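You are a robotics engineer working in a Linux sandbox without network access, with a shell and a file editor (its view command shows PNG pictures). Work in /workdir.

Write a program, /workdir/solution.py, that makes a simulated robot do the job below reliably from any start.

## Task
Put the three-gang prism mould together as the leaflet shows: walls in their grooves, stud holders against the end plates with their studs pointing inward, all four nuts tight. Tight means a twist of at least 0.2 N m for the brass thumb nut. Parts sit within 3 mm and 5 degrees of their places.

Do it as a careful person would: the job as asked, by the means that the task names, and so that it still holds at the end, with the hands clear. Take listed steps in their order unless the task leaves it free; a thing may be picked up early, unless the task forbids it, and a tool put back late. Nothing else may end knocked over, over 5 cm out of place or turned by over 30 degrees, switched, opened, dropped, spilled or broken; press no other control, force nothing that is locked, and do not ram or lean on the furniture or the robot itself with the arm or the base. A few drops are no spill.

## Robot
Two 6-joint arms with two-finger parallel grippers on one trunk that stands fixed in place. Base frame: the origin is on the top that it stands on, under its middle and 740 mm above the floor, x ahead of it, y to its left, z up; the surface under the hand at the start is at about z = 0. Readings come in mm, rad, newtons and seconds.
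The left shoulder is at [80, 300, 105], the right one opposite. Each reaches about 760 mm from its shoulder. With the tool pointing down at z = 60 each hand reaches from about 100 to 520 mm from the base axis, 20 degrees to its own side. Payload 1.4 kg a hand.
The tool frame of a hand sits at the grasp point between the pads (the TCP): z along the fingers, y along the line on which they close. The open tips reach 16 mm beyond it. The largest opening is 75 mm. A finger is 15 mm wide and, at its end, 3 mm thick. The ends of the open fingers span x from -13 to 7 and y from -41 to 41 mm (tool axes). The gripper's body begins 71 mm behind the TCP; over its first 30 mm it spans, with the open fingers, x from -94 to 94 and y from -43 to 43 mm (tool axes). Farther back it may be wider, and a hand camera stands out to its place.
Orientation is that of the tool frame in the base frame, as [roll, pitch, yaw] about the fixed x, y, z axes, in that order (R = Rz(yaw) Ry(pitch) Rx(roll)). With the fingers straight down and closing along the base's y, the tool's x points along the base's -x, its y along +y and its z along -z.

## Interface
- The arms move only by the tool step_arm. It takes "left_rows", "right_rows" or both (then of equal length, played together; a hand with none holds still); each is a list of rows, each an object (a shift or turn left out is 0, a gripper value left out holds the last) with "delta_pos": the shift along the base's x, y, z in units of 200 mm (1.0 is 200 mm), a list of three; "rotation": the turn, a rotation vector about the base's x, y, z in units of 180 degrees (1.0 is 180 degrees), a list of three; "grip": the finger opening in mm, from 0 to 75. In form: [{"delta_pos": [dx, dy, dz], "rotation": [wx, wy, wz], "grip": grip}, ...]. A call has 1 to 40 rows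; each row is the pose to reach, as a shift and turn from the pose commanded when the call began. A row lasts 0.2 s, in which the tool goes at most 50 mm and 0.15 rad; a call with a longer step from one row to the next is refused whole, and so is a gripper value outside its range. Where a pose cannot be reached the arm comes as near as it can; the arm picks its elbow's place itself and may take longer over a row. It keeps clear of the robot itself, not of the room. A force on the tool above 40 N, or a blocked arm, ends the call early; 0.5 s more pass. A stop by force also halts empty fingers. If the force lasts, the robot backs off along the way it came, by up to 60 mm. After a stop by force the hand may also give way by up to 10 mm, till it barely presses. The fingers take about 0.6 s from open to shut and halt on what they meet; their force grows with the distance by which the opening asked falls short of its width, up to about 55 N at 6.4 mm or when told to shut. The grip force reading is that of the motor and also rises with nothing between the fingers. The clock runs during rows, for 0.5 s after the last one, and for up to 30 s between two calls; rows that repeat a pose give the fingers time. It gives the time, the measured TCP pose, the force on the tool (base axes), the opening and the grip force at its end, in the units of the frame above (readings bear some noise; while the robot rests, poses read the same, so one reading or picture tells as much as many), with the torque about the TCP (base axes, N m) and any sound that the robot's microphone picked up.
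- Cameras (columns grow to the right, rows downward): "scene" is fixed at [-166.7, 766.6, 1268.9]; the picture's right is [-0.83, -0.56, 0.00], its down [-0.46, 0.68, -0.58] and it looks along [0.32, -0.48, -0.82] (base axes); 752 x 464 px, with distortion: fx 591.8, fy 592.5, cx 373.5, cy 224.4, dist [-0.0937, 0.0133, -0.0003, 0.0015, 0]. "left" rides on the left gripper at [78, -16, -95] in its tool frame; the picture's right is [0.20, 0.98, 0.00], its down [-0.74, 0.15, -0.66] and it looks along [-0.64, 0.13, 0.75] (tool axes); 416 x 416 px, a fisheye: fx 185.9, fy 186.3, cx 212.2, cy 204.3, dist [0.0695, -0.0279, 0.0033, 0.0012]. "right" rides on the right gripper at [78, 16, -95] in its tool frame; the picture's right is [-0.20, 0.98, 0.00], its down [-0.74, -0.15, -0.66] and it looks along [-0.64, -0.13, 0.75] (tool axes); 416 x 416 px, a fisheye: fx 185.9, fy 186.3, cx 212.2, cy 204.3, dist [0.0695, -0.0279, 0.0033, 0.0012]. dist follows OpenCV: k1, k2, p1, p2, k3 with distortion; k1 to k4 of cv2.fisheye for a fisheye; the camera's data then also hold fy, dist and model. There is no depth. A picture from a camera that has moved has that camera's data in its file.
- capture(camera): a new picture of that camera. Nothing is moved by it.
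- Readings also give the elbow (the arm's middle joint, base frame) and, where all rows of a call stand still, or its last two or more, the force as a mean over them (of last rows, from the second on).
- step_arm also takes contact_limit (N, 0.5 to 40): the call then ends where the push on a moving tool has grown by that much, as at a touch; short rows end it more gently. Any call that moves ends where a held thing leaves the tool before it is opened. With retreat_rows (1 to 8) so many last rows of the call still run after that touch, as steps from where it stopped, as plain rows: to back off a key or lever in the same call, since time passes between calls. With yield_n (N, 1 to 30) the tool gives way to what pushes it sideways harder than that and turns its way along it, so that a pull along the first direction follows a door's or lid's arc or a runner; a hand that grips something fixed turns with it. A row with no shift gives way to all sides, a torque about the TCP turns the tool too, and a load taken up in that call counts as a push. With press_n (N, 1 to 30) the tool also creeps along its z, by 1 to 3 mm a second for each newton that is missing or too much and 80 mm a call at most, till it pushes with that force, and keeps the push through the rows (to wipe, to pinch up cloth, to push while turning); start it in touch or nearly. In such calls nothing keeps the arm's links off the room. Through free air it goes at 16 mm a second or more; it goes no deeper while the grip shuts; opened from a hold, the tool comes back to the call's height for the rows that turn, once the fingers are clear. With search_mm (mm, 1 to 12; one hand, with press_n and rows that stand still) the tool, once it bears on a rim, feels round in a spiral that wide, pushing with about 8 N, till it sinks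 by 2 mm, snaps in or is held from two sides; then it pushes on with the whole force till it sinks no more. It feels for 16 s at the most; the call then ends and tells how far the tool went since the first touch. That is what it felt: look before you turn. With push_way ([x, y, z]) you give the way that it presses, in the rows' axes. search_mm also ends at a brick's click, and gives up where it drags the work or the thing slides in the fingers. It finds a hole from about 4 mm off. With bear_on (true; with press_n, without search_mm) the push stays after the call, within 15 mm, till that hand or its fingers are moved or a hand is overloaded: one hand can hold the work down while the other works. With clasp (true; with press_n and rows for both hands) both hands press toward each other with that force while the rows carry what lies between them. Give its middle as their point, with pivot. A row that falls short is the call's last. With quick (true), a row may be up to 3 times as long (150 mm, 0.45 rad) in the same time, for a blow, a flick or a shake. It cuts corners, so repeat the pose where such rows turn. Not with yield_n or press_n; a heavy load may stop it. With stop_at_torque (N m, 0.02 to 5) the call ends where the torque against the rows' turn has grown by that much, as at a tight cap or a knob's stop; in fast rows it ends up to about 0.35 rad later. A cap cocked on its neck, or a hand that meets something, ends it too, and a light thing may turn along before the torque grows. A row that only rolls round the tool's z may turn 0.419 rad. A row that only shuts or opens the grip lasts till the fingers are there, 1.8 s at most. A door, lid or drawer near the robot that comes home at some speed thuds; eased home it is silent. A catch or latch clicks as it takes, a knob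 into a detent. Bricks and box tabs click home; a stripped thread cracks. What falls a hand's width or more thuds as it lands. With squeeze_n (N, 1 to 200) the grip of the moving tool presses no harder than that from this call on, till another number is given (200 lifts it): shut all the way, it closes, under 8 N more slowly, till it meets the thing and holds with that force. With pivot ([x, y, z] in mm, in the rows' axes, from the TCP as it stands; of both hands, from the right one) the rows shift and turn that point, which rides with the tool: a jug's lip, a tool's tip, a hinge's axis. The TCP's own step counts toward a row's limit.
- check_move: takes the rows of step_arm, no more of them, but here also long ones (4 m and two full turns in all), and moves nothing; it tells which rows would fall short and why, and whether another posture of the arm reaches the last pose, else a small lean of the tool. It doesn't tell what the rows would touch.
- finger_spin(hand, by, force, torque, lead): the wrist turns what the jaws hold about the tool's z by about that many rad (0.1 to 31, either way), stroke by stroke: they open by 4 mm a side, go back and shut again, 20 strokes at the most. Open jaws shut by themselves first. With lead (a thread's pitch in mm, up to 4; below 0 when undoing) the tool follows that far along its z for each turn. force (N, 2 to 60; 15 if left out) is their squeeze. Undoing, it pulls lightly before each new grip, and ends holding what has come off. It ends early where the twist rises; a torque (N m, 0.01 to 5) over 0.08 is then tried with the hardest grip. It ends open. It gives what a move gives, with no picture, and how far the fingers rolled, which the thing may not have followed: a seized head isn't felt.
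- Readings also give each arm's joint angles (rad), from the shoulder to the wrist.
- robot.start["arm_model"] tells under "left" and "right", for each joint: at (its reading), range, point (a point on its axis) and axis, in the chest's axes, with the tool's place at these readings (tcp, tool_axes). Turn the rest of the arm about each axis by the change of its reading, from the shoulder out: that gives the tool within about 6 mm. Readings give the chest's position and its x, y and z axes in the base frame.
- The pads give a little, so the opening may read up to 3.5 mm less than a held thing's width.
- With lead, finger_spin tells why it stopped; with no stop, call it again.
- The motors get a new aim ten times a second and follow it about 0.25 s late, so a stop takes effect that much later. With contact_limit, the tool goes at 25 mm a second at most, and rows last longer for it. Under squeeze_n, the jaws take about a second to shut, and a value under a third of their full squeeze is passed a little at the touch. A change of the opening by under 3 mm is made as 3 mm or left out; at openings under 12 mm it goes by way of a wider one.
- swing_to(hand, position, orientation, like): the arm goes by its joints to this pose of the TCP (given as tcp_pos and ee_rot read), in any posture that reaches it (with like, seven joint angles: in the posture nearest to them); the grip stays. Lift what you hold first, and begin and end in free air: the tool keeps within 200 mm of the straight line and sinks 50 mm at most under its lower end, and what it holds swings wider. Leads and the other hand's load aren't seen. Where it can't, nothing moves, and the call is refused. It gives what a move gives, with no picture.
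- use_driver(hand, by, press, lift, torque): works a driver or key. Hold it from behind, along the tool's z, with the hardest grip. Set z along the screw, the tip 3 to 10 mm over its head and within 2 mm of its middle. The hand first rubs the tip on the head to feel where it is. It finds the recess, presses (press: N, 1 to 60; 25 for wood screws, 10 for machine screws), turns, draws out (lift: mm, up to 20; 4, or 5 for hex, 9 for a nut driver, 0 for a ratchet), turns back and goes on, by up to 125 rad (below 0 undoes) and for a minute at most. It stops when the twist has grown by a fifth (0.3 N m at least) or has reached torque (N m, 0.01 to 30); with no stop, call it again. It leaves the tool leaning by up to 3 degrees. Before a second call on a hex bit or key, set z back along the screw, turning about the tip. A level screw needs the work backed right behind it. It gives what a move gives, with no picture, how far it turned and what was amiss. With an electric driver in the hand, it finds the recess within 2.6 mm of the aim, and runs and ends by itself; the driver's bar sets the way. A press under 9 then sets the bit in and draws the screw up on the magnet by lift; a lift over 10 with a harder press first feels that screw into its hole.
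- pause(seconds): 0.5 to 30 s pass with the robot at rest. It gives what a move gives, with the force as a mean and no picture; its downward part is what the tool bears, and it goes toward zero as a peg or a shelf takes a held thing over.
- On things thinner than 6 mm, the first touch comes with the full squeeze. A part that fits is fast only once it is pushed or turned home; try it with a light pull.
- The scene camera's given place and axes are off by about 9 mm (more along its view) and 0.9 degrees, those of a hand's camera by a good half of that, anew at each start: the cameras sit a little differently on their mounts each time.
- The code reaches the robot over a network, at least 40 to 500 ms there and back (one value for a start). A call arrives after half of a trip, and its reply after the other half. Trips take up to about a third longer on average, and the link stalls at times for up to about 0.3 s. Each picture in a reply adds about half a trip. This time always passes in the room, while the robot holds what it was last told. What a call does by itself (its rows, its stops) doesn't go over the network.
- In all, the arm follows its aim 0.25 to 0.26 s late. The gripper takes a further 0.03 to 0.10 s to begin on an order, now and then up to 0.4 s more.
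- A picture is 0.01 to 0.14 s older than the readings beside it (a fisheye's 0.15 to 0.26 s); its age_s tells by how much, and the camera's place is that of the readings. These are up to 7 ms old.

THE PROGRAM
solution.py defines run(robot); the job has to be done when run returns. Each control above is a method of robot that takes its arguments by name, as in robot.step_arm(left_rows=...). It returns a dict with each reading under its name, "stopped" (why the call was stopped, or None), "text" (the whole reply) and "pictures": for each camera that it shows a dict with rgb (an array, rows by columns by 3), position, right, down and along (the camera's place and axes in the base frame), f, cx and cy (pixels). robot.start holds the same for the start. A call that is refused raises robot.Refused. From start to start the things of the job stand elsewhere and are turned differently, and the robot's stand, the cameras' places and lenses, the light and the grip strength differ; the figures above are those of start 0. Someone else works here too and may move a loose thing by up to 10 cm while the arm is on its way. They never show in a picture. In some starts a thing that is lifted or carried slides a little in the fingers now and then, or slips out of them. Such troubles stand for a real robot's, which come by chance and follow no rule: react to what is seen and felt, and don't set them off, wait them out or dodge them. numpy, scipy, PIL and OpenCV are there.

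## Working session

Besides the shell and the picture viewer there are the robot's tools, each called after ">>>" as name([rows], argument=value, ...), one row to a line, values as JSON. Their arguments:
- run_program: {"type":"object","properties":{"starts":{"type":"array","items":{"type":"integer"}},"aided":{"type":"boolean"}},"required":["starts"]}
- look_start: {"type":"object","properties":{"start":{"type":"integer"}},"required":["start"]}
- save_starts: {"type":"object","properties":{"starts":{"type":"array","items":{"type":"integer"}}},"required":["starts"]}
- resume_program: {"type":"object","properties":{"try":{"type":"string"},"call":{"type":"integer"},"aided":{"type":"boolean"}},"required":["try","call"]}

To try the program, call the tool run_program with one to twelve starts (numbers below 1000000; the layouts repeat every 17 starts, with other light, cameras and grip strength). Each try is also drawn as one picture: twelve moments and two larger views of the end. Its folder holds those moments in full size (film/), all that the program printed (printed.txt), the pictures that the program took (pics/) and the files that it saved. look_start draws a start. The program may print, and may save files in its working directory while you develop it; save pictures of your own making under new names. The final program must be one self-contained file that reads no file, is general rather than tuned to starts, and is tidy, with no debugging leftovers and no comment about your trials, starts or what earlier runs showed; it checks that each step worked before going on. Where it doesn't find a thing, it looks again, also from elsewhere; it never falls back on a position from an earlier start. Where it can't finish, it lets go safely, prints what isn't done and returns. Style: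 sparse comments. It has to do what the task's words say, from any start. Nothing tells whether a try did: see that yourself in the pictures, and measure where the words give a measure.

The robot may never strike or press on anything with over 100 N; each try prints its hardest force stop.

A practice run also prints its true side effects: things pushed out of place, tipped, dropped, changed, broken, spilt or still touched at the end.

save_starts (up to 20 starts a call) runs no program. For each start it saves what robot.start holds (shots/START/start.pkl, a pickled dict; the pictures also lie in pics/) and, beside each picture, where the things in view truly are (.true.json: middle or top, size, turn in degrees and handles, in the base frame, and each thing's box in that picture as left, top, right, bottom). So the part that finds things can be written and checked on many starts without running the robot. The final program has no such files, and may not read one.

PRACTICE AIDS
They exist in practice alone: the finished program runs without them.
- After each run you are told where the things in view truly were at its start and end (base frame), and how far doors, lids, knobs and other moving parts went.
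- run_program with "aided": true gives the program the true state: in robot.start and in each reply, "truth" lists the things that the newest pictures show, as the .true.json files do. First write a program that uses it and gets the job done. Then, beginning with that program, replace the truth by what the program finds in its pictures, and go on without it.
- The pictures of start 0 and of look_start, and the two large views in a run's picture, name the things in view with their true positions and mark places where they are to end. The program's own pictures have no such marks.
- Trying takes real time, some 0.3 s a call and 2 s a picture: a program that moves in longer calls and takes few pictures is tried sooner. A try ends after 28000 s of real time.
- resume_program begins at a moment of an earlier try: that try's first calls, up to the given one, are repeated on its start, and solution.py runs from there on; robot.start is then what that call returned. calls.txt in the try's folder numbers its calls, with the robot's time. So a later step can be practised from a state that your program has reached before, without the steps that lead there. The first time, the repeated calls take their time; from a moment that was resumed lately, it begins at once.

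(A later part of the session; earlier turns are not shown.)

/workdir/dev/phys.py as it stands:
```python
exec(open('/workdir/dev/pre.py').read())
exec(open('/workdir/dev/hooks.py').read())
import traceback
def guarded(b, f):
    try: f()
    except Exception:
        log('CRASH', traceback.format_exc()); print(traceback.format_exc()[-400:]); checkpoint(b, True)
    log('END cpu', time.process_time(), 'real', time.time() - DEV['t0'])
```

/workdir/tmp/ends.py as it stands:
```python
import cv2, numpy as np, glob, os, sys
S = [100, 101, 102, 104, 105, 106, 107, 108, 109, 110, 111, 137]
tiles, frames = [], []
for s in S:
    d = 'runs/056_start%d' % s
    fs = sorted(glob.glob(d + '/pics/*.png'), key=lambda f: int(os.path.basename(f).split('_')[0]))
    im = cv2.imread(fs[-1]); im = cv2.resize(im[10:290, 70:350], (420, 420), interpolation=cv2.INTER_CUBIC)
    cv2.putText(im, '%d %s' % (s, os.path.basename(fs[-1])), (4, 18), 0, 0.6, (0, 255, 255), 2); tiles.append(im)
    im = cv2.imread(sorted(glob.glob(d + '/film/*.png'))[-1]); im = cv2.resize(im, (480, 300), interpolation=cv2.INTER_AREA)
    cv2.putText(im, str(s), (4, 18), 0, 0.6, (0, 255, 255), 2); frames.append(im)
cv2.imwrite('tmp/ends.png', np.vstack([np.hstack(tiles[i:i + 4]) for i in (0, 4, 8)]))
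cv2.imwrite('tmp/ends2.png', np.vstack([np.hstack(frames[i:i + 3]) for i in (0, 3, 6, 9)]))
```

View /workdir/tmp/cs.png

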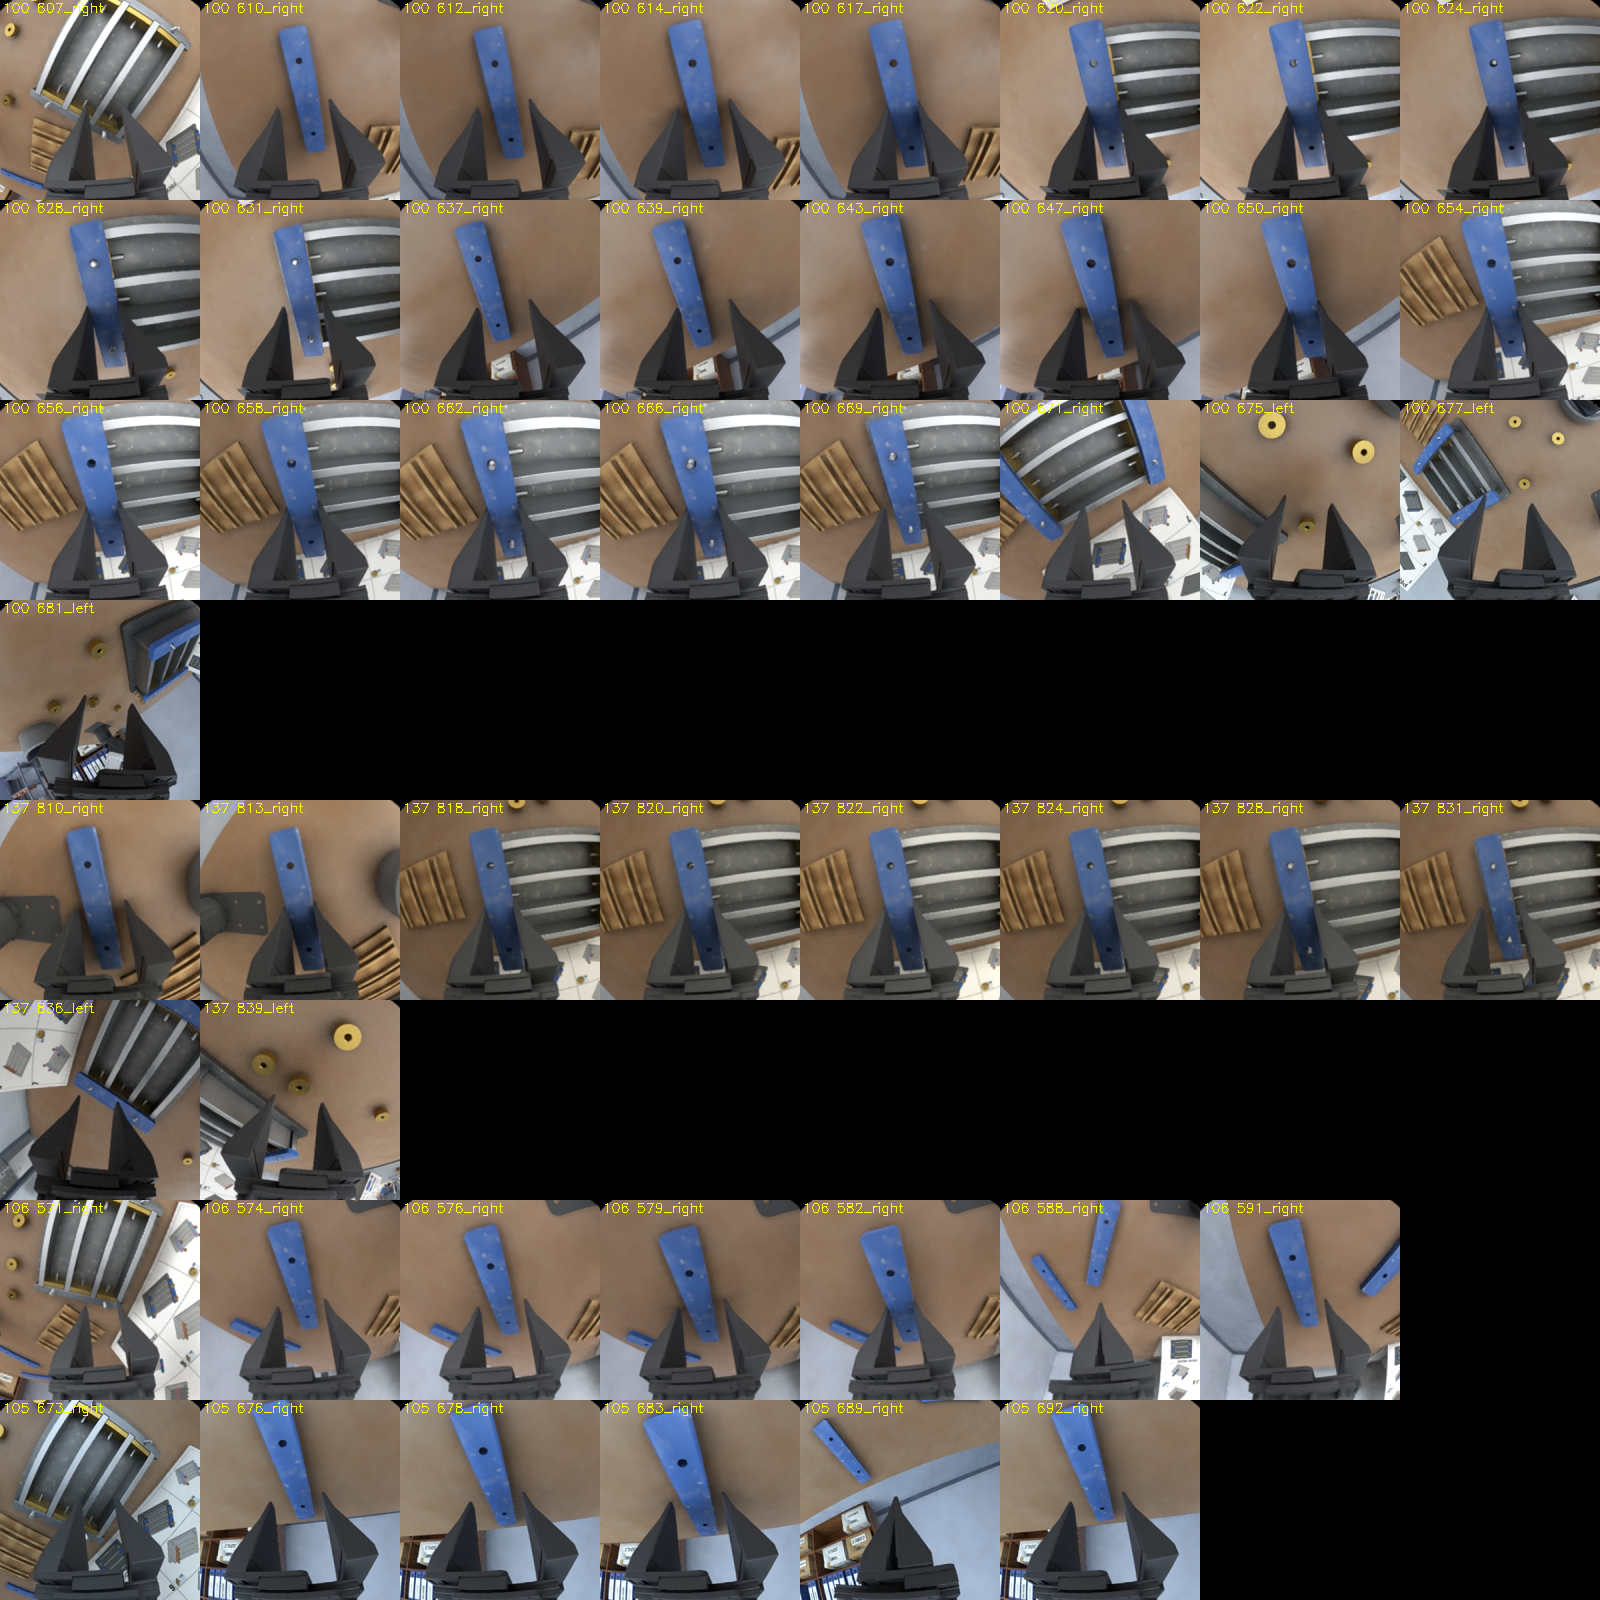

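>>> run_program(starts=[112,113,114,115,116,117,118,119,121,122,123,154])

```text
start 112: the program ran to its end; ended at 2064 s after 1075 calls; force stops 0; side effects: none; picture: runs/057_start112/film.png
truly, at the start (base frame, mm): studded base plate middle [354.0, -44.0, 34.0], turned -82.0 degrees; grooved end plate middle [215.0, 496.0, 20.0], turned -50.0 degrees; grooved end plate middle [357.0, 394.0, 20.0], turned 84.0 degrees; mould wall middle [261.0, 224.0, 20.0], turned -100.0 degrees; mould wall middle [304.0, 206.0, 20.0], turned -90.0 degrees; mould wall middle [335.0, 260.0, 20.0], turned -88.0 degrees; mould wall middle [454.0, 291.0, 20.0], turned -141.0 degrees; brass stud holder middle [267.0, -243.0, 28.0], turned -91.0 degrees; brass stud holder middle [266.0, -303.0, 28.0], turned -91.0 degrees; brass stud holder middle [266.0, -363.0, 28.0], turned -91.0 degrees; brass stud holder middle [339.0, -229.0, 28.0], turned 89.0 degrees; brass stud holder middle [339.0, -289.0, 28.0], turned 89.0 degrees; brass stud holder middle [477.0, -378.0, 20.0], turned -44.0 degrees; blue clamp bar middle [177.0, -440.0, 5.0], turned -89.0 degrees; blue clamp bar middle [367.0, -514.0, 5.0], turned 39.0 degrees; brass thumb nut middle [128.0, 48.0, 8.0], turned 168.0 degrees
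truly, at the end (base frame, mm): studded base plate middle [354.0, -44.0, 34.0], turned -82.0 degrees; grooved end plate middle [367.0, -138.0, 30.0], turned -82.0 degrees; grooved end plate middle [340.0, 50.0, 30.0], turned 98.0 degrees; mould wall middle [378.0, -41.0, 30.0], turned -82.0 degrees; mould wall middle [329.0, -48.0, 30.0], turned -82.0 degrees; mould wall middle [279.0, -55.0, 30.0], turned -82.0 degrees; mould wall middle [428.0, -33.0, 30.0], turned 98.0 degrees; brass stud holder middle [294.0, 24.0, 30.0], turned -82.0 degrees; brass stud holder middle [364.0, -120.0, 30.0], turned 98.0 degrees; brass stud holder middle [414.0, -112.0, 30.0], turned 98.0 degrees; brass stud holder middle [314.0, -127.0, 30.0], turned 98.0 degrees; blue clamp bar middle [367.0, -138.0, 55.0], turned -81.0 degrees; blue clamp bar middle [341.0, 50.0, 55.0], turned 99.0 degrees; brass thumb nut middle [389.0, 58.0, 68.0], turned -92.0 degrees; brass thumb nut middle [290.0, 43.0, 68.0], turned -19.0 degrees; brass thumb nut middle [318.0, -145.0, 68.0], turned -38.0 degrees
The mould is put together and its four nuts are tight.

start 113: the program ran to its end; ended at 2449 s after 1141 calls; force stops 0; side effects: none; picture: runs/057_start113/film.png
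truly, at the start (base frame, mm): studded base plate middle [399.0, -50.0, 34.0], turned -93.0 degrees; grooved end plate middle [155.0, 475.0, 20.0], turned 120.0 degrees; grooved end plate middle [344.0, 411.0, 20.0], turned 72.0 degrees; mould wall middle [247.0, 160.0, 20.0], turned -89.0 degrees; mould wall middle [304.0, 224.0, 20.0], turned -95.0 degrees; mould wall middle [356.0, 232.0, 20.0], turned 84.0 degrees; mould wall middle [405.0, 225.0, 20.0], turned -86.0 degrees; brass stud holder middle [269.0, -234.0, 28.0], turned -93.0 degrees; brass stud holder middle [266.0, -294.0, 28.0], turned -93.0 degrees; brass stud holder middle [263.0, -353.0, 28.0], turned -93.0 degrees; brass stud holder middle [342.0, -222.0, 28.0], turned 87.0 degrees; brass stud holder middle [339.0, -282.0, 28.0], turned 87.0 degrees; brass stud holder middle [336.0, -342.0, 28.0], turned 87.0 degrees; blue clamp bar middle [198.0, -532.0, 5.0], turned 170.0 degrees; blue clamp bar middle [468.0, -459.0, 5.0], turned 124.0 degrees; brass thumb nut middle [95.0, -10.0, 8.0], turned -70.0 degrees
truly, at the end (base frame, mm): studded base plate middle [400.0, -50.0, 34.0], turned -93.0 degrees; grooved end plate middle [395.0, -145.0, 30.0], turned -93.0 degrees; grooved end plate middle [405.0, 45.0, 30.0], turned 87.0 degrees; mould wall middle [475.0, -53.0, 30.0], turned -93.0 degrees; mould wall middle [375.0, -49.0, 30.0], turned -93.0 degrees; mould wall middle [425.0, -51.0, 30.0], turned -93.0 degrees; mould wall middle [325.0, -46.0, 30.0], turned -93.0 degrees; brass stud holder middle [454.0, 23.0, 30.0], turned -93.0 degrees; brass stud holder middle [404.0, 26.0, 30.0], turned -93.0 degrees; brass stud holder middle [354.0, 29.0, 30.0], turned -93.0 degrees; brass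 stud holder middle [347.0, -124.0, 30.0], turned 87.0 degrees; brass stud holder middle [447.0, -129.0, 30.0], turned 87.0 degrees; brass stud holder middle [397.0, -126.0, 30.0], turned 87.0 degrees; blue clamp bar middle [405.0, 45.0, 55.0], turned -92.0 degrees; blue clamp bar middle [395.0, -145.0, 55.0], turned 87.0 degrees; brass thumb nut middle [355.0, 48.0, 68.0], turned 34.0 degrees
The mould is put together and its four nuts are tight.

start 114: the program ran to its end; ended at 4394 s after 1936 calls; force stops 0; side effects: none; picture: runs/057_start114/film.png
truly, at the start (base frame, mm): studded base plate middle [399.0, -29.0, 34.0], turned -90.0 degrees; grooved end plate middle [263.0, 463.0, 20.0], turned 73.0 degrees; grooved end plate middle [248.0, 401.0, 20.0], turned 91.0 degrees; mould wall middle [221.0, 121.0, 20.0], turned -102.0 degrees; mould wall middle [297.0, 205.0, 20.0], turned -74.0 degrees; mould wall middle [376.0, 207.0, 20.0], turned -81.0 degrees; mould wall middle [491.0, 263.0, 20.0], turned 97.0 degrees; brass stud holder middle [306.0, -194.0, 24.0], turned -5.0 degrees; brass stud holder middle [304.0, -307.0, 28.0], turned -96.0 degrees; brass stud holder middle [297.0, -366.0, 28.0], turned -96.0 degrees; brass stud holder middle [423.0, -205.0, 20.0], turned 149.0 degrees; brass stud holder middle [377.0, -300.0, 28.0], turned 84.0 degrees; brass stud holder middle [415.0, -363.0, 24.0], turned 87.0 degrees; blue clamp bar middle [258.0, -534.0, 5.0], turned -125.0 degrees; blue clamp bar middle [224.0, -288.0, 5.0], turned -176.0 degrees; brass thumb nut middle [77.0, 23.0, 8.0], turned 45.0 degrees
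truly, at the end (base frame, mm): studded base plate middle [399.0, -29.0, 34.0], turned -90.0 degrees; grooved end plate middle [400.0, 65.0, 30.0], turned 90.0 degrees; grooved end plate middle [398.0, -124.0, 30.0], turned -91.0 degrees; mould wall middle [374.0, -29.0, 30.0], turned -91.0 degrees; mould wall middle [324.0, -29.0, 30.0], turned 89.0 degrees; mould wall middle [474.0, -30.0, 30.0], turned -91.0 degrees; mould wall middle [424.0, -30.0, 30.0], turned -90.0 degrees; brass stud holder middle [348.0, -105.0, 30.0], turned 89.0 degrees; brass stud holder middle [450.0, 46.0, 30.0], turned -91.0 degrees; brass stud holder middle [349.0, 47.0, 30.0], turned -90.0 degrees; brass stud holder middle [448.0, -106.0, 30.0], turned 90.0 degrees; brass stud holder middle [400.0, 47.0, 30.0], turned -90.0 degrees; brass stud holder middle [399.0, -105.0, 30.0], turned 89.0 degrees; blue clamp bar middle [400.0, 65.0, 55.0], turned 90.0 degrees; blue clamp bar middle [399.0, -124.0, 55.0], turned -90.0 degrees; brass thumb nut middle [448.0, -124.0, 68.0], turned -35.0 degrees
The mould is put together and its four nuts are tight.

start 115: the program ran to its end; ended at 2103 s after 1110 calls; force stops 0; side effects: none; picture: runs/057_start115/film.png
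truly, at the start (base frame, mm): studded base plate middle [349.0, -23.0, 34.0], turned -88.0 degrees; grooved end plate middle [318.0, 466.0, 20.0], turned -67.0 degrees; grooved end plate middle [388.0, 395.0, 20.0], turned 95.0 degrees; mould wall middle [243.0, 212.0, 20.0], turned -95.0 degrees; mould wall middle [387.0, 245.0, 20.0], turned -88.0 degrees; mould wall middle [326.0, 250.0, 20.0], turned -102.0 degrees; mould wall middle [506.0, 307.0, 20.0], turned 21.0 degrees; brass stud holder middle [276.0, -214.0, 28.0], turned -118.0 degrees; brass stud holder middle [248.0, -268.0, 28.0], turned -118.0 degrees; brass stud holder middle [220.0, -321.0, 28.0], turned -118.0 degrees; brass stud holder middle [347.0, -235.0, 28.0], turned 62.0 degrees; brass stud holder middle [319.0, -288.0, 28.0], turned 62.0 degrees; brass stud holder middle [291.0, -341.0, 28.0], turned 62.0 degrees; blue clamp bar middle [300.0, -429.0, 5.0], turned 88.0 degrees; blue clamp bar middle [284.0, -551.0, 5.0], turned 127.0 degrees; brass thumb nut middle [88.0, 117.0, 8.0], turned 102.0 degrees
truly, at the end (base frame, mm): studded base plate middle [349.0, -23.0, 34.0], turned -88.0 degrees; grooved end plate middle [352.0, -118.0, 30.0], turned -89.0 degrees; grooved end plate middle [346.0, 72.0, 30.0], turned 92.0 degrees; mould wall middle [374.0, -23.0, 30.0], turned -88.0 degrees; mould wall middle [274.0, -25.0, 30.0], turned -88.0 degrees; mould wall middle [324.0, -24.0, 30.0], turned 92.0 degrees; mould wall middle [424.0, -21.0, 30.0], turned -88.0 degrees; brass stud holder middle [347.0, 53.0, 30.0], turned -88.0 degrees; brass stud holder middle [297.0, 51.0, 30.0], turned -88.0 degrees; brass stud holder middle [301.0, -101.0, 30.0], turned 91.0 degrees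; brass stud holder middle [352.0, -99.0, 30.0], turned 91.0 degrees; brass stud holder middle [401.0, -98.0, 30.0], turned 92.0 degrees; brass stud holder middle [397.0, 55.0, 30.0], turned -88.0 degrees; blue clamp bar middle [347.0, 71.0, 55.0], turned 92.0 degrees; blue clamp bar middle [352.0, -119.0, 55.0], turned -88.0 degrees; brass thumb nut middle [402.0, -116.0, 68.0], turned 79.0 degrees
The mould is put together and its four nuts are tight.

start 116: the program ran to its end; ended at 2263 s after 1099 calls; force stops 0; side effects: none; picture: runs/057_start116/film.png
truly, at the start (base frame, mm): studded base plate middle [341.0, -90.0, 34.0], turned -90.0 degrees; grooved end plate middle [272.0, 408.0, 20.0], turned 121.0 degrees; grooved end plate middle [281.0, 316.0, 20.0], turned 96.0 degrees; mould wall middle [115.0, 62.0, 20.0], turned -115.0 degrees; mould wall middle [265.0, 193.0, 20.0], turned -81.0 degrees; mould wall middle [323.0, 154.0, 20.0], turned -98.0 degrees; mould wall middle [508.0, 280.0, 20.0], turned -139.0 degrees; brass stud holder middle [252.0, -286.0, 28.0], turned -91.0 degrees; brass stud holder middle [252.0, -346.0, 28.0], turned -91.0 degrees; brass stud holder middle [167.0, -400.0, 20.0], turned 130.0 degrees; brass stud holder middle [324.0, -272.0, 28.0], turned 89.0 degrees; brass stud holder middle [435.0, -285.0, 20.0], turned -64.0 degrees; brass stud holder middle [444.0, -437.0, 20.0], turned -179.0 degrees; blue clamp bar middle [438.0, -524.0, 5.0], turned -86.0 degrees; blue clamp bar middle [346.0, -625.0, 5.0], turned -124.0 degrees; brass thumb nut middle [192.0, 53.0, 8.0], turned -91.0 degrees
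truly, at the end (base frame, mm): studded base plate middle [341.0, -90.0, 34.0], turned -90.0 degrees; grooved end plate middle [341.0, 5.0, 30.0], turned 90.0 degrees; grooved end plate middle [342.0, -185.0, 30.0], turned -90.0 degrees; mould wall middle [266.0, -90.0, 30.0], turned 90.0 degrees; mould wall middle [366.0, -90.0, 30.0], turned 90.0 degrees; mould wall middle [417.0, -90.0, 30.0], turned 90.0 degrees; mould wall middle [317.0, -90.0, 30.0], turned 90.0 degrees; brass stud holder middle [290.0, -14.0, 30.0], turned -90.0 degrees; brass stud holder middle [292.0, -166.0, 30.0], turned 90.0 degrees; brass stud holder middle [342.0, -166.0, 30.0], turned 90.0 degrees; brass stud holder middle [392.0, -166.0, 30.0], turned 90.0 degrees; brass stud holder middle [391.0, -14.0, 30.0], turned -90.0 degrees; brass stud holder middle [341.0, -14.0, 30.0], turned -90.0 degrees; blue clamp bar middle [341.0, 5.0, 55.0], turned -89.0 degrees; blue clamp bar middle [340.0, -185.0, 55.0], turned -90.0 degrees; brass thumb nut middle [391.0, -184.0, 68.0], turned 25.0 degrees
The mould is put together and its four nuts are tight.

start 117: the program ran to its end; ended at 2156 s after 1024 calls; force stops 0; side effects: none; picture: runs/057_start117/film.png
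truly, at the start (base frame, mm): studded base plate middle [356.0, -41.0, 34.0], turned -96.0 degrees; grooved end plate middle [350.0, 480.0, 20.0], turned 41.0 degrees; grooved end plate middle [231.0, 362.0, 20.0], turned 90.0 degrees; mould wall middle [268.0, 217.0, 20.0], turned -90.0 degrees; mould wall middle [309.0, 229.0, 20.0], turned -92.0 degrees; mould wall middle [374.0, 214.0, 20.0], turned -93.0 degrees; mould wall middle [548.0, 254.0, 20.0], turned -170.0 degrees; brass stud holder middle [289.0, -234.0, 28.0], turned -86.0 degrees; brass stud holder middle [293.0, -294.0, 28.0], turned -86.0 degrees; brass stud holder middle [297.0, -354.0, 28.0], turned -86.0 degrees; brass stud holder middle [360.0, -215.0, 28.0], turned 94.0 degrees; brass stud holder middle [364.0, -275.0, 28.0], turned 94.0 degrees; brass stud holder middle [368.0, -334.0, 28.0], turned 94.0 degrees; blue clamp bar middle [231.0, -478.0, 5.0], turned -78.0 degrees; blue clamp bar middle [525.0, -510.0, 5.0], turned 152.0 degrees; brass thumb nut middle [100.0, 42.0, 8.0], turned -123.0 degrees
truly, at the end (base frame, mm): studded base plate middle [356.0, -41.0, 34.0], turned -96.0 degrees; grooved end plate middle [366.0, 53.0, 30.0], turned 84.0 degrees; grooved end plate middle [347.0, -136.0, 30.0], turned -96.0 degrees; mould wall middle [381.0, -44.0, 30.0], turned -96.0 degrees; mould wall middle [431.0, -49.0, 30.0], turned 84.0 degrees; mould wall middle [332.0, -39.0, 30.0], turned -96.0 degrees; mould wall middle [282.0, -34.0, 30.0], turned 84.0 degrees; brass stud holder middle [413.0, 29.0, 30.0], turned -96.0 degrees; brass stud holder middle [364.0, 34.0, 30.0], turned -96.0 degrees; brass stud holder middle [314.0, 39.0, 30.0], turned -96.0 degrees; brass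 stud holder middle [300.0, -113.0, 30.0], turned 84.0 degrees; brass stud holder middle [399.0, -123.0, 30.0], turned 84.0 degrees; brass stud holder middle [349.0, -117.0, 30.0], turned 84.0 degrees; blue clamp bar middle [366.0, 54.0, 55.0], turned 85.0 degrees; blue clamp bar middle [346.0, -136.0, 55.0], turned -95.0 degrees; brass thumb nut middle [397.0, -141.0, 68.0], turned -4.0 degrees
The mould is put together and its four nuts are tight.

start 118: the program ran to its end; ended at 2373 s after 1128 calls; force stops 0; side effects: none; picture: runs/057_start118/film.png
truly, at the start (base frame, mm): studded base plate middle [379.0, -35.0, 34.0], turned -85.0 degrees; grooved end plate middle [150.0, 479.0, 20.0], turned -137.0 degrees; grooved end plate middle [343.0, 395.0, 20.0], turned 109.0 degrees; mould wall middle [206.0, 256.0, 20.0], turned -85.0 degrees; mould wall middle [302.0, 229.0, 20.0], turned -77.0 degrees; mould wall middle [358.0, 240.0, 20.0], turned -89.0 degrees; mould wall middle [492.0, 314.0, 20.0], turned -16.0 degrees; brass stud holder middle [268.0, -239.0, 28.0], turned -86.0 degrees; brass stud holder middle [272.0, -299.0, 28.0], turned -86.0 degrees; brass stud holder middle [277.0, -358.0, 28.0], turned -86.0 degrees; brass stud holder middle [339.0, -219.0, 28.0], turned 94.0 degrees; brass stud holder middle [343.0, -279.0, 28.0], turned 94.0 degrees; brass stud holder middle [347.0, -338.0, 28.0], turned 94.0 degrees; blue clamp bar middle [516.0, -392.0, 5.0], turned 122.0 degrees; blue clamp bar middle [82.0, -424.0, 5.0], turned 100.0 degrees; brass thumb nut middle [64.0, 105.0, 8.0], turned 67.0 degrees
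truly, at the end (base frame, mm): studded base plate middle [379.0, -34.0, 34.0], turned -85.0 degrees; grooved end plate middle [387.0, -129.0, 30.0], turned -85.0 degrees; grooved end plate middle [371.0, 60.0, 30.0], turned 95.0 degrees; mould wall middle [304.0, -42.0, 30.0], turned -85.0 degrees; mould wall middle [454.0, -28.0, 30.0], turned -85.0 degrees; mould wall middle [354.0, -37.0, 30.0], turned -85.0 degrees; mould wall middle [404.0, -33.0, 30.0], turned -85.0 degrees; brass stud holder middle [336.0, -115.0, 30.0], turned 95.0 degrees; brass stud holder middle [323.0, 37.0, 30.0], turned -85.0 degrees; brass stud holder middle [372.0, 41.0, 30.0], turned -85.0 degrees; brass stud holder middle [435.0, -106.0, 30.0], turned 95.0 degrees; brass stud holder middle [423.0, 46.0, 30.0], turned -85.0 degrees; brass stud holder middle [386.0, -111.0, 30.0], turned 95.0 degrees; blue clamp bar middle [371.0, 60.0, 55.0], turned 96.0 degrees; blue clamp bar middle [388.0, -128.0, 55.0], turned -85.0 degrees; brass thumb nut middle [437.0, -125.0, 68.0], turned 4.0 degrees
The mould is put together and its four nuts are tight.

start 119: the program ran to its end; ended at 2218 s after 1133 calls; force stops 0; side effects: none; picture: runs/057_start119/film.png
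truly, at the start (base frame, mm): studded base plate middle [385.0, -34.0, 34.0], turned -96.0 degrees; grooved end plate middle [460.0, 462.0, 20.0], turned 65.0 degrees; grooved end plate middle [245.0, 380.0, 20.0], turned -90.0 degrees; mould wall middle [199.0, 246.0, 20.0], turned -115.0 degrees; mould wall middle [278.0, 263.0, 20.0], turned -80.0 degrees; mould wall middle [338.0, 222.0, 20.0], turned -91.0 degrees; mould wall middle [442.0, 245.0, 20.0], turned 120.0 degrees; brass stud holder middle [244.0, -222.0, 28.0], turned -93.0 degrees; brass stud holder middle [241.0, -282.0, 28.0], turned -93.0 degrees; brass stud holder middle [238.0, -342.0, 28.0], turned -93.0 degrees; brass stud holder middle [316.0, -211.0, 28.0], turned 87.0 degrees; brass stud holder middle [313.0, -271.0, 28.0], turned 87.0 degrees; brass stud holder middle [310.0, -331.0, 28.0], turned 87.0 degrees; blue clamp bar middle [388.0, -407.0, 5.0], turned -91.0 degrees; blue clamp bar middle [295.0, -561.0, 5.0], turned 117.0 degrees; brass thumb nut middle [138.0, 49.0, 8.0], turned 83.0 degrees
truly, at the end (base frame, mm): studded base plate middle [385.0, -34.0, 34.0], turned -96.0 degrees; grooved end plate middle [395.0, 60.0, 30.0], turned 84.0 degrees; grooved end plate middle [376.0, -128.0, 30.0], turned -96.0 degrees; mould wall middle [311.0, -26.0, 30.0], turned 84.0 degrees; mould wall middle [361.0, -31.0, 30.0], turned -96.0 degrees; mould wall middle [461.0, -41.0, 30.0], turned 84.0 degrees; mould wall middle [411.0, -37.0, 30.0], turned 84.0 degrees; brass stud holder middle [393.0, 42.0, 30.0], turned -96.0 degrees; brass stud holder middle [344.0, 47.0, 30.0], turned -96.0 degrees; brass stud holder middle [328.0, -104.0, 30.0], turned 84.0 degrees; brass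 stud holder middle [378.0, -110.0, 30.0], turned 84.0 degrees; brass stud holder middle [444.0, 36.0, 30.0], turned -96.0 degrees; brass stud holder middle [429.0, -115.0, 30.0], turned 84.0 degrees; blue clamp bar middle [396.0, 60.0, 55.0], turned -95.0 degrees; blue clamp bar middle [376.0, -129.0, 55.0], turned 85.0 degrees; brass thumb nut middle [345.0, 65.0, 68.0], turned 164.0 degrees
The mould is put together and its four nuts are tight.

start 121: the program ran to its end; ended at 2536 s after 1263 calls; force stops 0; side effects: none; picture: runs/057_start121/film.png
truly, at the start (base frame, mm): studded base plate middle [366.0, -28.0, 34.0], turned -95.0 degrees; grooved end plate middle [260.0, 481.0, 20.0], turned 111.0 degrees; grooved end plate middle [332.0, 383.0, 20.0], turned 76.0 degrees; mould wall middle [242.0, 239.0, 20.0], turned -71.0 degrees; mould wall middle [312.0, 236.0, 20.0], turned -91.0 degrees; mould wall middle [379.0, 222.0, 20.0], turned -88.0 degrees; mould wall middle [512.0, 271.0, 20.0], turned 41.0 degrees; brass stud holder middle [270.0, -226.0, 28.0], turned -100.0 degrees; brass stud holder middle [259.0, -285.0, 28.0], turned -100.0 degrees; brass stud holder middle [248.0, -344.0, 28.0], turned -100.0 degrees; brass stud holder middle [343.0, -225.0, 28.0], turned 80.0 degrees; brass stud holder middle [333.0, -284.0, 28.0], turned 80.0 degrees; brass stud holder middle [322.0, -343.0, 28.0], turned 80.0 degrees; blue clamp bar middle [312.0, -446.0, 5.0], turned 76.0 degrees; blue clamp bar middle [416.0, -279.0, 5.0], turned 6.0 degrees; brass thumb nut middle [117.0, 81.0, 8.0], turned -120.0 degrees
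truly, at the end (base frame, mm): studded base plate middle [366.0, -28.0, 34.0], turned -95.0 degrees; grooved end plate middle [375.0, 66.0, 30.0], turned 85.0 degrees; grooved end plate middle [357.0, -122.0, 30.0], turned -95.0 degrees; mould wall middle [391.0, -30.0, 30.0], turned -95.0 degrees; mould wall middle [341.0, -26.0, 30.0], turned -95.0 degrees; mould wall middle [291.0, -21.0, 30.0], turned -95.0 degrees; mould wall middle [441.0, -34.0, 30.0], turned -95.0 degrees; brass stud holder middle [373.0, 48.0, 30.0], turned -95.0 degrees; brass stud holder middle [323.0, 52.0, 30.0], turned -95.0 degrees; brass stud holder middle [309.0, -99.0, 30.0], turned 85.0 degrees; brass stud holder middle [359.0, -104.0, 30.0], turned 85.0 degrees; brass stud holder middle [409.0, -108.0, 30.0], turned 85.0 degrees; brass stud holder middle [423.0, 43.0, 30.0], turned -96.0 degrees; blue clamp bar middle [375.0, 67.0, 55.0], turned 86.0 degrees; blue clamp bar middle [357.0, -123.0, 55.0], turned -95.0 degrees; brass thumb nut middle [324.0, 71.0, 68.0], turned -37.0 degrees
The mould is put together and its four nuts are tight.

start 122: the program ran to its end; ended at 2294 s after 1222 calls; force stops 0; side effects: none; picture: runs/057_start122/film.png
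truly, at the start (base frame, mm): studded base plate middle [385.0, -78.0, 34.0], turned -84.0 degrees; grooved end plate middle [397.0, 420.0, 20.0], turned 52.0 degrees; grooved end plate middle [231.0, 317.0, 20.0], turned 84.0 degrees; mould wall middle [217.0, 189.0, 20.0], turned -82.0 degrees; mould wall middle [288.0, 167.0, 20.0], turned -108.0 degrees; mould wall middle [361.0, 164.0, 20.0], turned -85.0 degrees; mould wall middle [531.0, 253.0, 20.0], turned -120.0 degrees; brass stud holder middle [304.0, -280.0, 28.0], turned -88.0 degrees; brass stud holder middle [306.0, -340.0, 28.0], turned -88.0 degrees; brass stud holder middle [307.0, -400.0, 28.0], turned -88.0 degrees; brass stud holder middle [376.0, -263.0, 28.0], turned 92.0 degrees; brass stud holder middle [377.0, -323.0, 28.0], turned 92.0 degrees; brass stud holder middle [435.0, -348.0, 12.0], turned 160.0 degrees; blue clamp bar middle [443.0, -501.0, 5.0], turned -92.0 degrees; blue clamp bar middle [182.0, -573.0, 5.0], turned 7.0 degrees; brass thumb nut middle [137.0, -57.0, 8.0], turned -148.0 degrees
truly, at the end (base frame, mm): studded base plate middle [385.0, -78.0, 34.0], turned -84.0 degrees; grooved end plate middle [376.0, 16.0, 30.0], turned 96.0 degrees; grooved end plate middle [396.0, -173.0, 30.0], turned -84.0 degrees; mould wall middle [460.0, -71.0, 30.0], turned -84.0 degrees; mould wall middle [411.0, -76.0, 30.0], turned -84.0 degrees; mould wall middle [361.0, -82.0, 30.0], turned -84.0 degrees; mould wall middle [311.0, -87.0, 30.0], turned -84.0 degrees; brass stud holder middle [378.0, -3.0, 30.0], turned -84.0 degrees; brass stud holder middle [328.0, -8.0, 30.0], turned -84.0 degrees; brass stud holder middle [444.0, -149.0, 30.0], turned 96.0 degrees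; brass stud holder middle [394.0, -155.0, 30.0], turned 96.0 degrees; brass stud holder middle [344.0, -160.0, 30.0], turned 96.0 degrees; blue clamp bar middle [397.0, -173.0, 55.0], turned -84.0 degrees; blue clamp bar middle [376.0, 16.0, 55.0], turned 97.0 degrees; brass thumb nut middle [325.0, 11.0, 68.0], turned -70.0 degrees; brass thumb nut middle [425.0, 21.0, 68.0], turned 121.0 degrees
The mould is put together and its four nuts are tight.

start 123: the program ran to its end; ended at 1867 s after 1030 calls; force stops 0; side effects: none; picture: runs/057_start123/film.png
truly, at the start (base frame, mm): studded base plate middle [323.0, -59.0, 34.0], turned -88.0 degrees; grooved end plate middle [267.0, 428.0, 20.0], turned -44.0 degrees; grooved end plate middle [248.0, 313.0, 20.0], turned 88.0 degrees; mould wall middle [190.0, 152.0, 20.0], turned -85.0 degrees; mould wall middle [274.0, 177.0, 20.0], turned -86.0 degrees; mould wall middle [318.0, 183.0, 20.0], turned -88.0 degrees; mould wall middle [403.0, 184.0, 20.0], turned -80.0 degrees; brass stud holder middle [315.0, -251.0, 28.0], turned -114.0 degrees; brass stud holder middle [291.0, -306.0, 28.0], turned -114.0 degrees; brass stud holder middle [267.0, -360.0, 28.0], turned -114.0 degrees; brass stud holder middle [387.0, -266.0, 28.0], turned 66.0 degrees; brass stud holder middle [363.0, -321.0, 28.0], turned 66.0 degrees; brass stud holder middle [338.0, -376.0, 28.0], turned 66.0 degrees; blue clamp bar middle [234.0, -616.0, 5.0], turned 103.0 degrees; blue clamp bar middle [155.0, -490.0, 5.0], turned -108.0 degrees; brass thumb nut middle [96.0, 75.0, 8.0], turned -20.0 degrees
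truly, at the end (base frame, mm): studded base plate middle [323.0, -59.0, 34.0], turned -88.0 degrees; grooved end plate middle [327.0, -154.0, 30.0], turned -88.0 degrees; grooved end plate middle [320.0, 35.0, 30.0], turned 92.0 degrees; mould wall middle [399.0, -57.0, 30.0], turned -88.0 degrees; mould wall middle [348.0, -59.0, 30.0], turned -88.0 degrees; mould wall middle [299.0, -60.0, 30.0], turned -88.0 degrees; mould wall middle [249.0, -62.0, 30.0], turned -88.0 degrees; brass stud holder middle [271.0, 15.0, 30.0], turned -88.0 degrees; brass stud holder middle [277.0, -138.0, 30.0], turned 92.0 degrees; brass stud holder middle [326.0, -135.0, 30.0], turned 92.0 degrees; brass stud holder middle [377.0, -134.0, 30.0], turned 92.0 degrees; blue clamp bar middle [326.0, -155.0, 55.0], turned 92.0 degrees; blue clamp bar middle [321.0, 35.0, 55.0], turned -88.0 degrees; brass thumb nut middle [270.0, 34.0, 68.0], turned 47.0 degrees; brass thumb nut middle [370.0, 37.0, 68.0], turned 97.0 degrees; brass thumb nut middle [277.0, -156.0, 68.0], turned 133.0 degrees
The mould is put together and its four nuts are tight.

start 154: the program ran to its end; ended at 2430 s after 1317 calls; force stops 0; side effects: none; picture: runs/057_start154/film.png
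truly, at the start (base frame, mm): studded base plate middle [401.0, 137.0, 34.0], turned -139.0 degrees; grooved end plate middle [713.0, 519.0, 20.0], turned 61.0 degrees; grooved end plate middle [693.0, 444.0, 20.0], turned 49.0 degrees; mould wall middle [492.0, 458.0, 20.0], turned -155.0 degrees; mould wall middle [546.0, 399.0, 20.0], turned -136.0 degrees; mould wall middle [567.0, 313.0, 20.0], turned -132.0 degrees; mould wall middle [715.0, 258.0, 20.0], turned 168.0 degrees; brass stud holder middle [137.0, 232.0, 20.0], turned 159.0 degrees; brass stud holder middle [149.0, 12.0, 28.0], turned -139.0 degrees; brass stud holder middle [104.0, -28.0, 28.0], turned -139.0 degrees; brass stud holder middle [253.0, 6.0, 28.0], turned 41.0 degrees; brass stud holder middle [207.0, -33.0, 28.0], turned 41.0 degrees; brass stud holder middle [162.0, -72.0, 28.0], turned 41.0 degrees; blue clamp bar middle [189.0, -180.0, 5.0], turned 141.0 degrees; blue clamp bar middle [-41.0, -87.0, 5.0], turned 45.0 degrees; brass thumb nut middle [345.0, 411.0, 8.0], turned 59.0 degrees
truly, at the end (base frame, mm): studded base plate middle [401.0, 137.0, 34.0], turned -139.0 degrees; grooved end plate middle [473.0, 199.0, 30.0], turned 41.0 degrees; grooved end plate middle [329.0, 75.0, 30.0], turned -140.0 degrees; mould wall middle [450.0, 80.0, 30.0], turned -139.0 degrees; mould wall middle [417.0, 118.0, 30.0], turned -139.0 degrees; mould wall middle [385.0, 156.0, 30.0], turned -139.0 degrees; mould wall middle [352.0, 194.0, 30.0], turned -140.0 degrees; brass stud holder middle [310.0, 125.0, 30.0], turned 40.0 degrees; brass stud holder middle [491.0, 149.0, 30.0], turned -139.0 degrees; brass stud holder middle [343.0, 87.0, 30.0], turned 40.0 degrees; brass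 stud holder middle [459.0, 187.0, 30.0], turned -139.0 degrees; brass stud holder middle [426.0, 224.0, 30.0], turned -139.0 degrees; brass stud holder middle [376.0, 50.0, 30.0], turned 41.0 degrees; blue clamp bar middle [474.0, 199.0, 55.0], turned -139.0 degrees; blue clamp bar middle [329.0, 76.0, 55.0], turned 41.0 degrees; brass thumb nut middle [505.0, 161.0, 68.0], turned 23.0 degrees
The mould is put together and its four nuts are tight.
```

```bash
cd /workdir; python3 - <<'E'
import re
s = open('tmp/chk.py').read()
new = '''D = {
112: "B 354 -44 -82|e 367 -138 30 -82;340 50 30 98|w 378 -41 30 -82;329 -48 30 -82;279 -55 30 -82;428 -33 30 98|h 294 24 30 -82;364 -120 30 98;414 -112 30 98;314 -127 30 98|b 367 -138 55 -81;341 50 55 99|n 389 58 68 0;290 43 68 0;318 -145 68 0",
113: "B 400 -50 -93|e 395 -145 30 -93;405 45 30 87|w 475 -53 30 -93;375 -49 30 -93;425 -51 30 -93;325 -46 30 -93|h 454 23 30 -93;404 26 30 -93;354 29 30 -93;347 -124 30 87;447 -129 30 87;397 -126 30 87|b 405 45 55 -92;395 -145 55 87|n 355 48 68 0",
114: "B 399 -29 -90|e 400 65 30 90;398 -124 30 -91|w 374 -29 30 -91;324 -29 30 89;474 -30 30 -91;424 -30 30 -90|h 348 -105 30 89;450 46 30 -91;349 47 30 -90;448 -106 30 90;400 47 30 -90;399 -105 30 89|b 400 65 55 90;399 -124 55 -90|n 448 -124 68 0",
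115: "B 349 -23 -88|e 352 -118 30 -89;346 72 30 92|w 374 -23 30 -88;274 -25 30 -88;324 -24 30 92;424 -21 30 -88|h 347 53 30 -88;297 51 30 -88;301 -101 30 91;352 -99 30 91;401 -98 30 92;397 55 30 -88|b 347 71 55 92;352 -119 55 -88|n 402 -116 68 0",
116: "B 341 -90 -90|e 341 5 30 90;342 -185 30 -90|w 266 -90 30 90;366 -90 30 90;417 -90 30 90;317 -90 30 90|h 290 -14 30 -90;292 -166 30 90;342 -166 30 90;392 -166 30 90;391 -14 30 -90;341 -14 30 -90|b 341 5 55 -89;340 -185 55 -90|n 391 -184 68 0",
117: "B 356 -41 -96|e 366 53 30 84;347 -136 30 -96|w 381 -44 30 -96;431 -49 30 84;332 -39 30 -96;282 -34 30 84|h 413 29 30 -96;364 34 30 -96;314 39 30 -96;300 -113 30 84;399 -123 30 84;349 -117 30 84|b 366 54 55 85;346 -136 55 -95|n 397 -141 68 0",
118: "B 379 -34 -85|e 387 -129 30 -85;371 60 30 95|w 304 -42 30 -85;454 -28 30 -85;354 -37 30 -85;404 -33 30 -85|h 336 -115 30 95;323 37 30 -85;372 41 30 -85;435 -106 30 95;423 46 30 -85;386 -111 30 95|b 371 60 55 96;388 -128 55 -85|n 437 -125 68 0",
119: "B 385 -34 -96|e 395 60 30 84;376 -128 30 -96|w 311 -26 30 84;361 -31 30 -96;461 -41 30 84;411 -37 30 84|h 393 42 30 -96;344 47 30 -96;328 -104 30 84;378 -110 30 84;444 36 30 -96;429 -115 30 84|b 396 60 55 -95;376 -129 55 85|n 345 65 68 0",
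121: "B 366 -28 -95|e 375 66 30 85;357 -122 30 -95|w 391 -30 30 -95;341 -26 30 -95;291 -21 30 -95;441 -34 30 -95|h 373 48 30 -95;323 52 30 -95;309 -99 30 85;359 -104 30 85;409 -108 30 85;423 43 30 -96|b 375 67 55 86;357 -123 55 -95|n 324 71 68 0",
122: "B 385 -78 -84|e 376 16 30 96;396 -173 30 -84|w 460 -71 30 -84;411 -76 30 -84;361 -82 30 -84;311 -87 30 -84|h 378 -3 30 -84;328 -8 30 -84;444 -149 30 96;394 -155 30 96;344 -160 30 96|b 397 -173 55 -84;376 16 55 97|n 325 11 68 0;425 21 68 0",
123: "B 323 -59 -88|e 327 -154 30 -88;320 35 30 92|w 399 -57 30 -88;348 -59 30 -88;299 -60 30 -88;249 -62 30 -88|h 271 15 30 -88;277 -138 30 92;326 -135 30 92;377 -134 30 92|b 326 -155 55 92;321 35 55 -88|n 270 34 68 0;370 37 68 0;277 -156 68 0",
154: "B 401 137 -139|e 473 199 30 41;329 75 30 -140|w 450 80 30 -139;417 118 30 -139;385 156 30 -139;352 194 30 -140|h 310 125 30 40;491 149 30 -139;343 87 30 40;459 187 30 -139;426 224 30 -139;376 50 30 41|b 474 199 55 -139;329 76 55 41|n 505 161 68 0",
}
'''
open('tmp/chk2.py', 'w').write(s[:s.index('D = {')] + new + s[s.index('PL = '):])
e = open('tmp/ends.py').read().replace('[100, 101, 102, 104, 105, 106, 107, 108, 109, 110, 111, 137]', '[112, 113, 114, 115, 116, 117, 118, 119, 121, 122, 123, 154]').replace('056_', '057_').replace('im[10:290, 70:350], (420, 420)', 'im[0:320, 50:370], (380, 380)')
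open('tmp/ends57.py', 'w').write(e)
E
python3 tmp/chk2.py; python3 tmp/ends57.py
cat > tmp/shut.py <<'E'
import cv2, numpy as np, glob, os
T = dict(left=cv2.imread('runs/056_start110/pics/801_left.png'), right=cv2.imread('runs/056_start106/pics/588_right.png'))
def grad(im):
    g = np.log(cv2.GaussianBlur(im.mean(2).astype(np.float32), (0, 0), 1.5) + 10); return g
hits = []
for d in sorted(glob.glob('runs/05[67]_start*')):
    out = []
    for f in sorted(glob.glob(d + '/pics/*.png'), key=lambda f: int(os.path.basename(f).split('_')[0])):
        side = os.path.basename(f).split('_')[1][:-4]
        if side == 'scene': continue
        r = cv2.matchTemplate(grad(cv2.imread(f))[150:340, 130:290], grad(T[side])[185:300, 170:250], cv2.TM_CCOEFF_NORMED).max()
        out.append((r, f))
    out.sort(reverse=True); hits += [(r, f) for r, f in out[:3]]
tiles = []
for r, f in hits:
    im = cv2.resize(cv2.imread(f)[150:320, 125:295], (120, 120), interpolation=cv2.INTER_AREA)
    cv2.putText(im, f.split('/')[1][-3:] + ' ' + os.path.basename(f).split('_')[0] + ' %.2f' % r, (1, 11), 0, 0.4, (0, 255, 255), 1); tiles.append(im)
cv2.imwrite('tmp/shut.png', np.vstack([np.hstack(tiles[i:i + 12]) for i in range(0, 72, 12)]))
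E
python3 tmp/shut.py
```

```text
112 e x2 0.8mm 0deg | w x4 0.9mm 0deg | h x4 1.3mm 0deg | b x2 0.2mm 1deg | n x3 1.6mm 
113 e x2 0.1mm 0deg | w x4 0.9mm 0deg | h x6 1.2mm 0deg | b x2 0.1mm 1deg | n x1 0.5mm 
114 e x2 1.4mm 1deg | w x4 1.0mm 1deg | h x6 1.4mm 1deg | b x2 1.4mm 0deg | n x1 1.0mm 
115 e x2 0.3mm 1deg | w x4 0.9mm 0deg | h x6 1.0mm 1deg | b x2 1.6mm 0deg | n x1 0.3mm 
116 e x2 1.0mm 0deg | w x4 1.0mm 0deg | h x6 1.0mm 0deg | b x2 1.0mm 1deg | n x1 1.0mm 
117 e x2 1.1mm 0deg | w x4 1.1mm 0deg | h x6 2.3mm 0deg | b x2 0.5mm 1deg | n x1 1.2mm 
118 e x2 0.7mm 0deg | w x4 1.5mm 0deg | h x6 1.3mm 0deg | b x2 1.0mm 1deg | n x1 0.7mm 
119 e x2 1.0mm 0deg | w x4 1.6mm 0deg | h x6 2.2mm 0deg | b x2 1.2mm 1deg | n x1 0.7mm 
121 e x2 1.0mm 0deg | w x4 0.6mm 0deg | h x6 0.7mm 1deg | b x2 0.8mm 1deg | n x1 0.5mm 
122 e x2 1.2mm 0deg | w x4 1.6mm 0deg | h x5 1.8mm 0deg | b x2 2.1mm 1deg | n x2 0.7mm 
123 e x2 1.0mm 0deg | w x4 1.2mm 0deg | h x4 1.9mm 0deg | b x2 1.6mm 0deg | n x3 0.8mm 
154 e x2 0.4mm 1deg | w x4 0.4mm 1deg | h x6 0.8mm 1deg | b x2 1.4mm 0deg | n x1 0.8mm 
```

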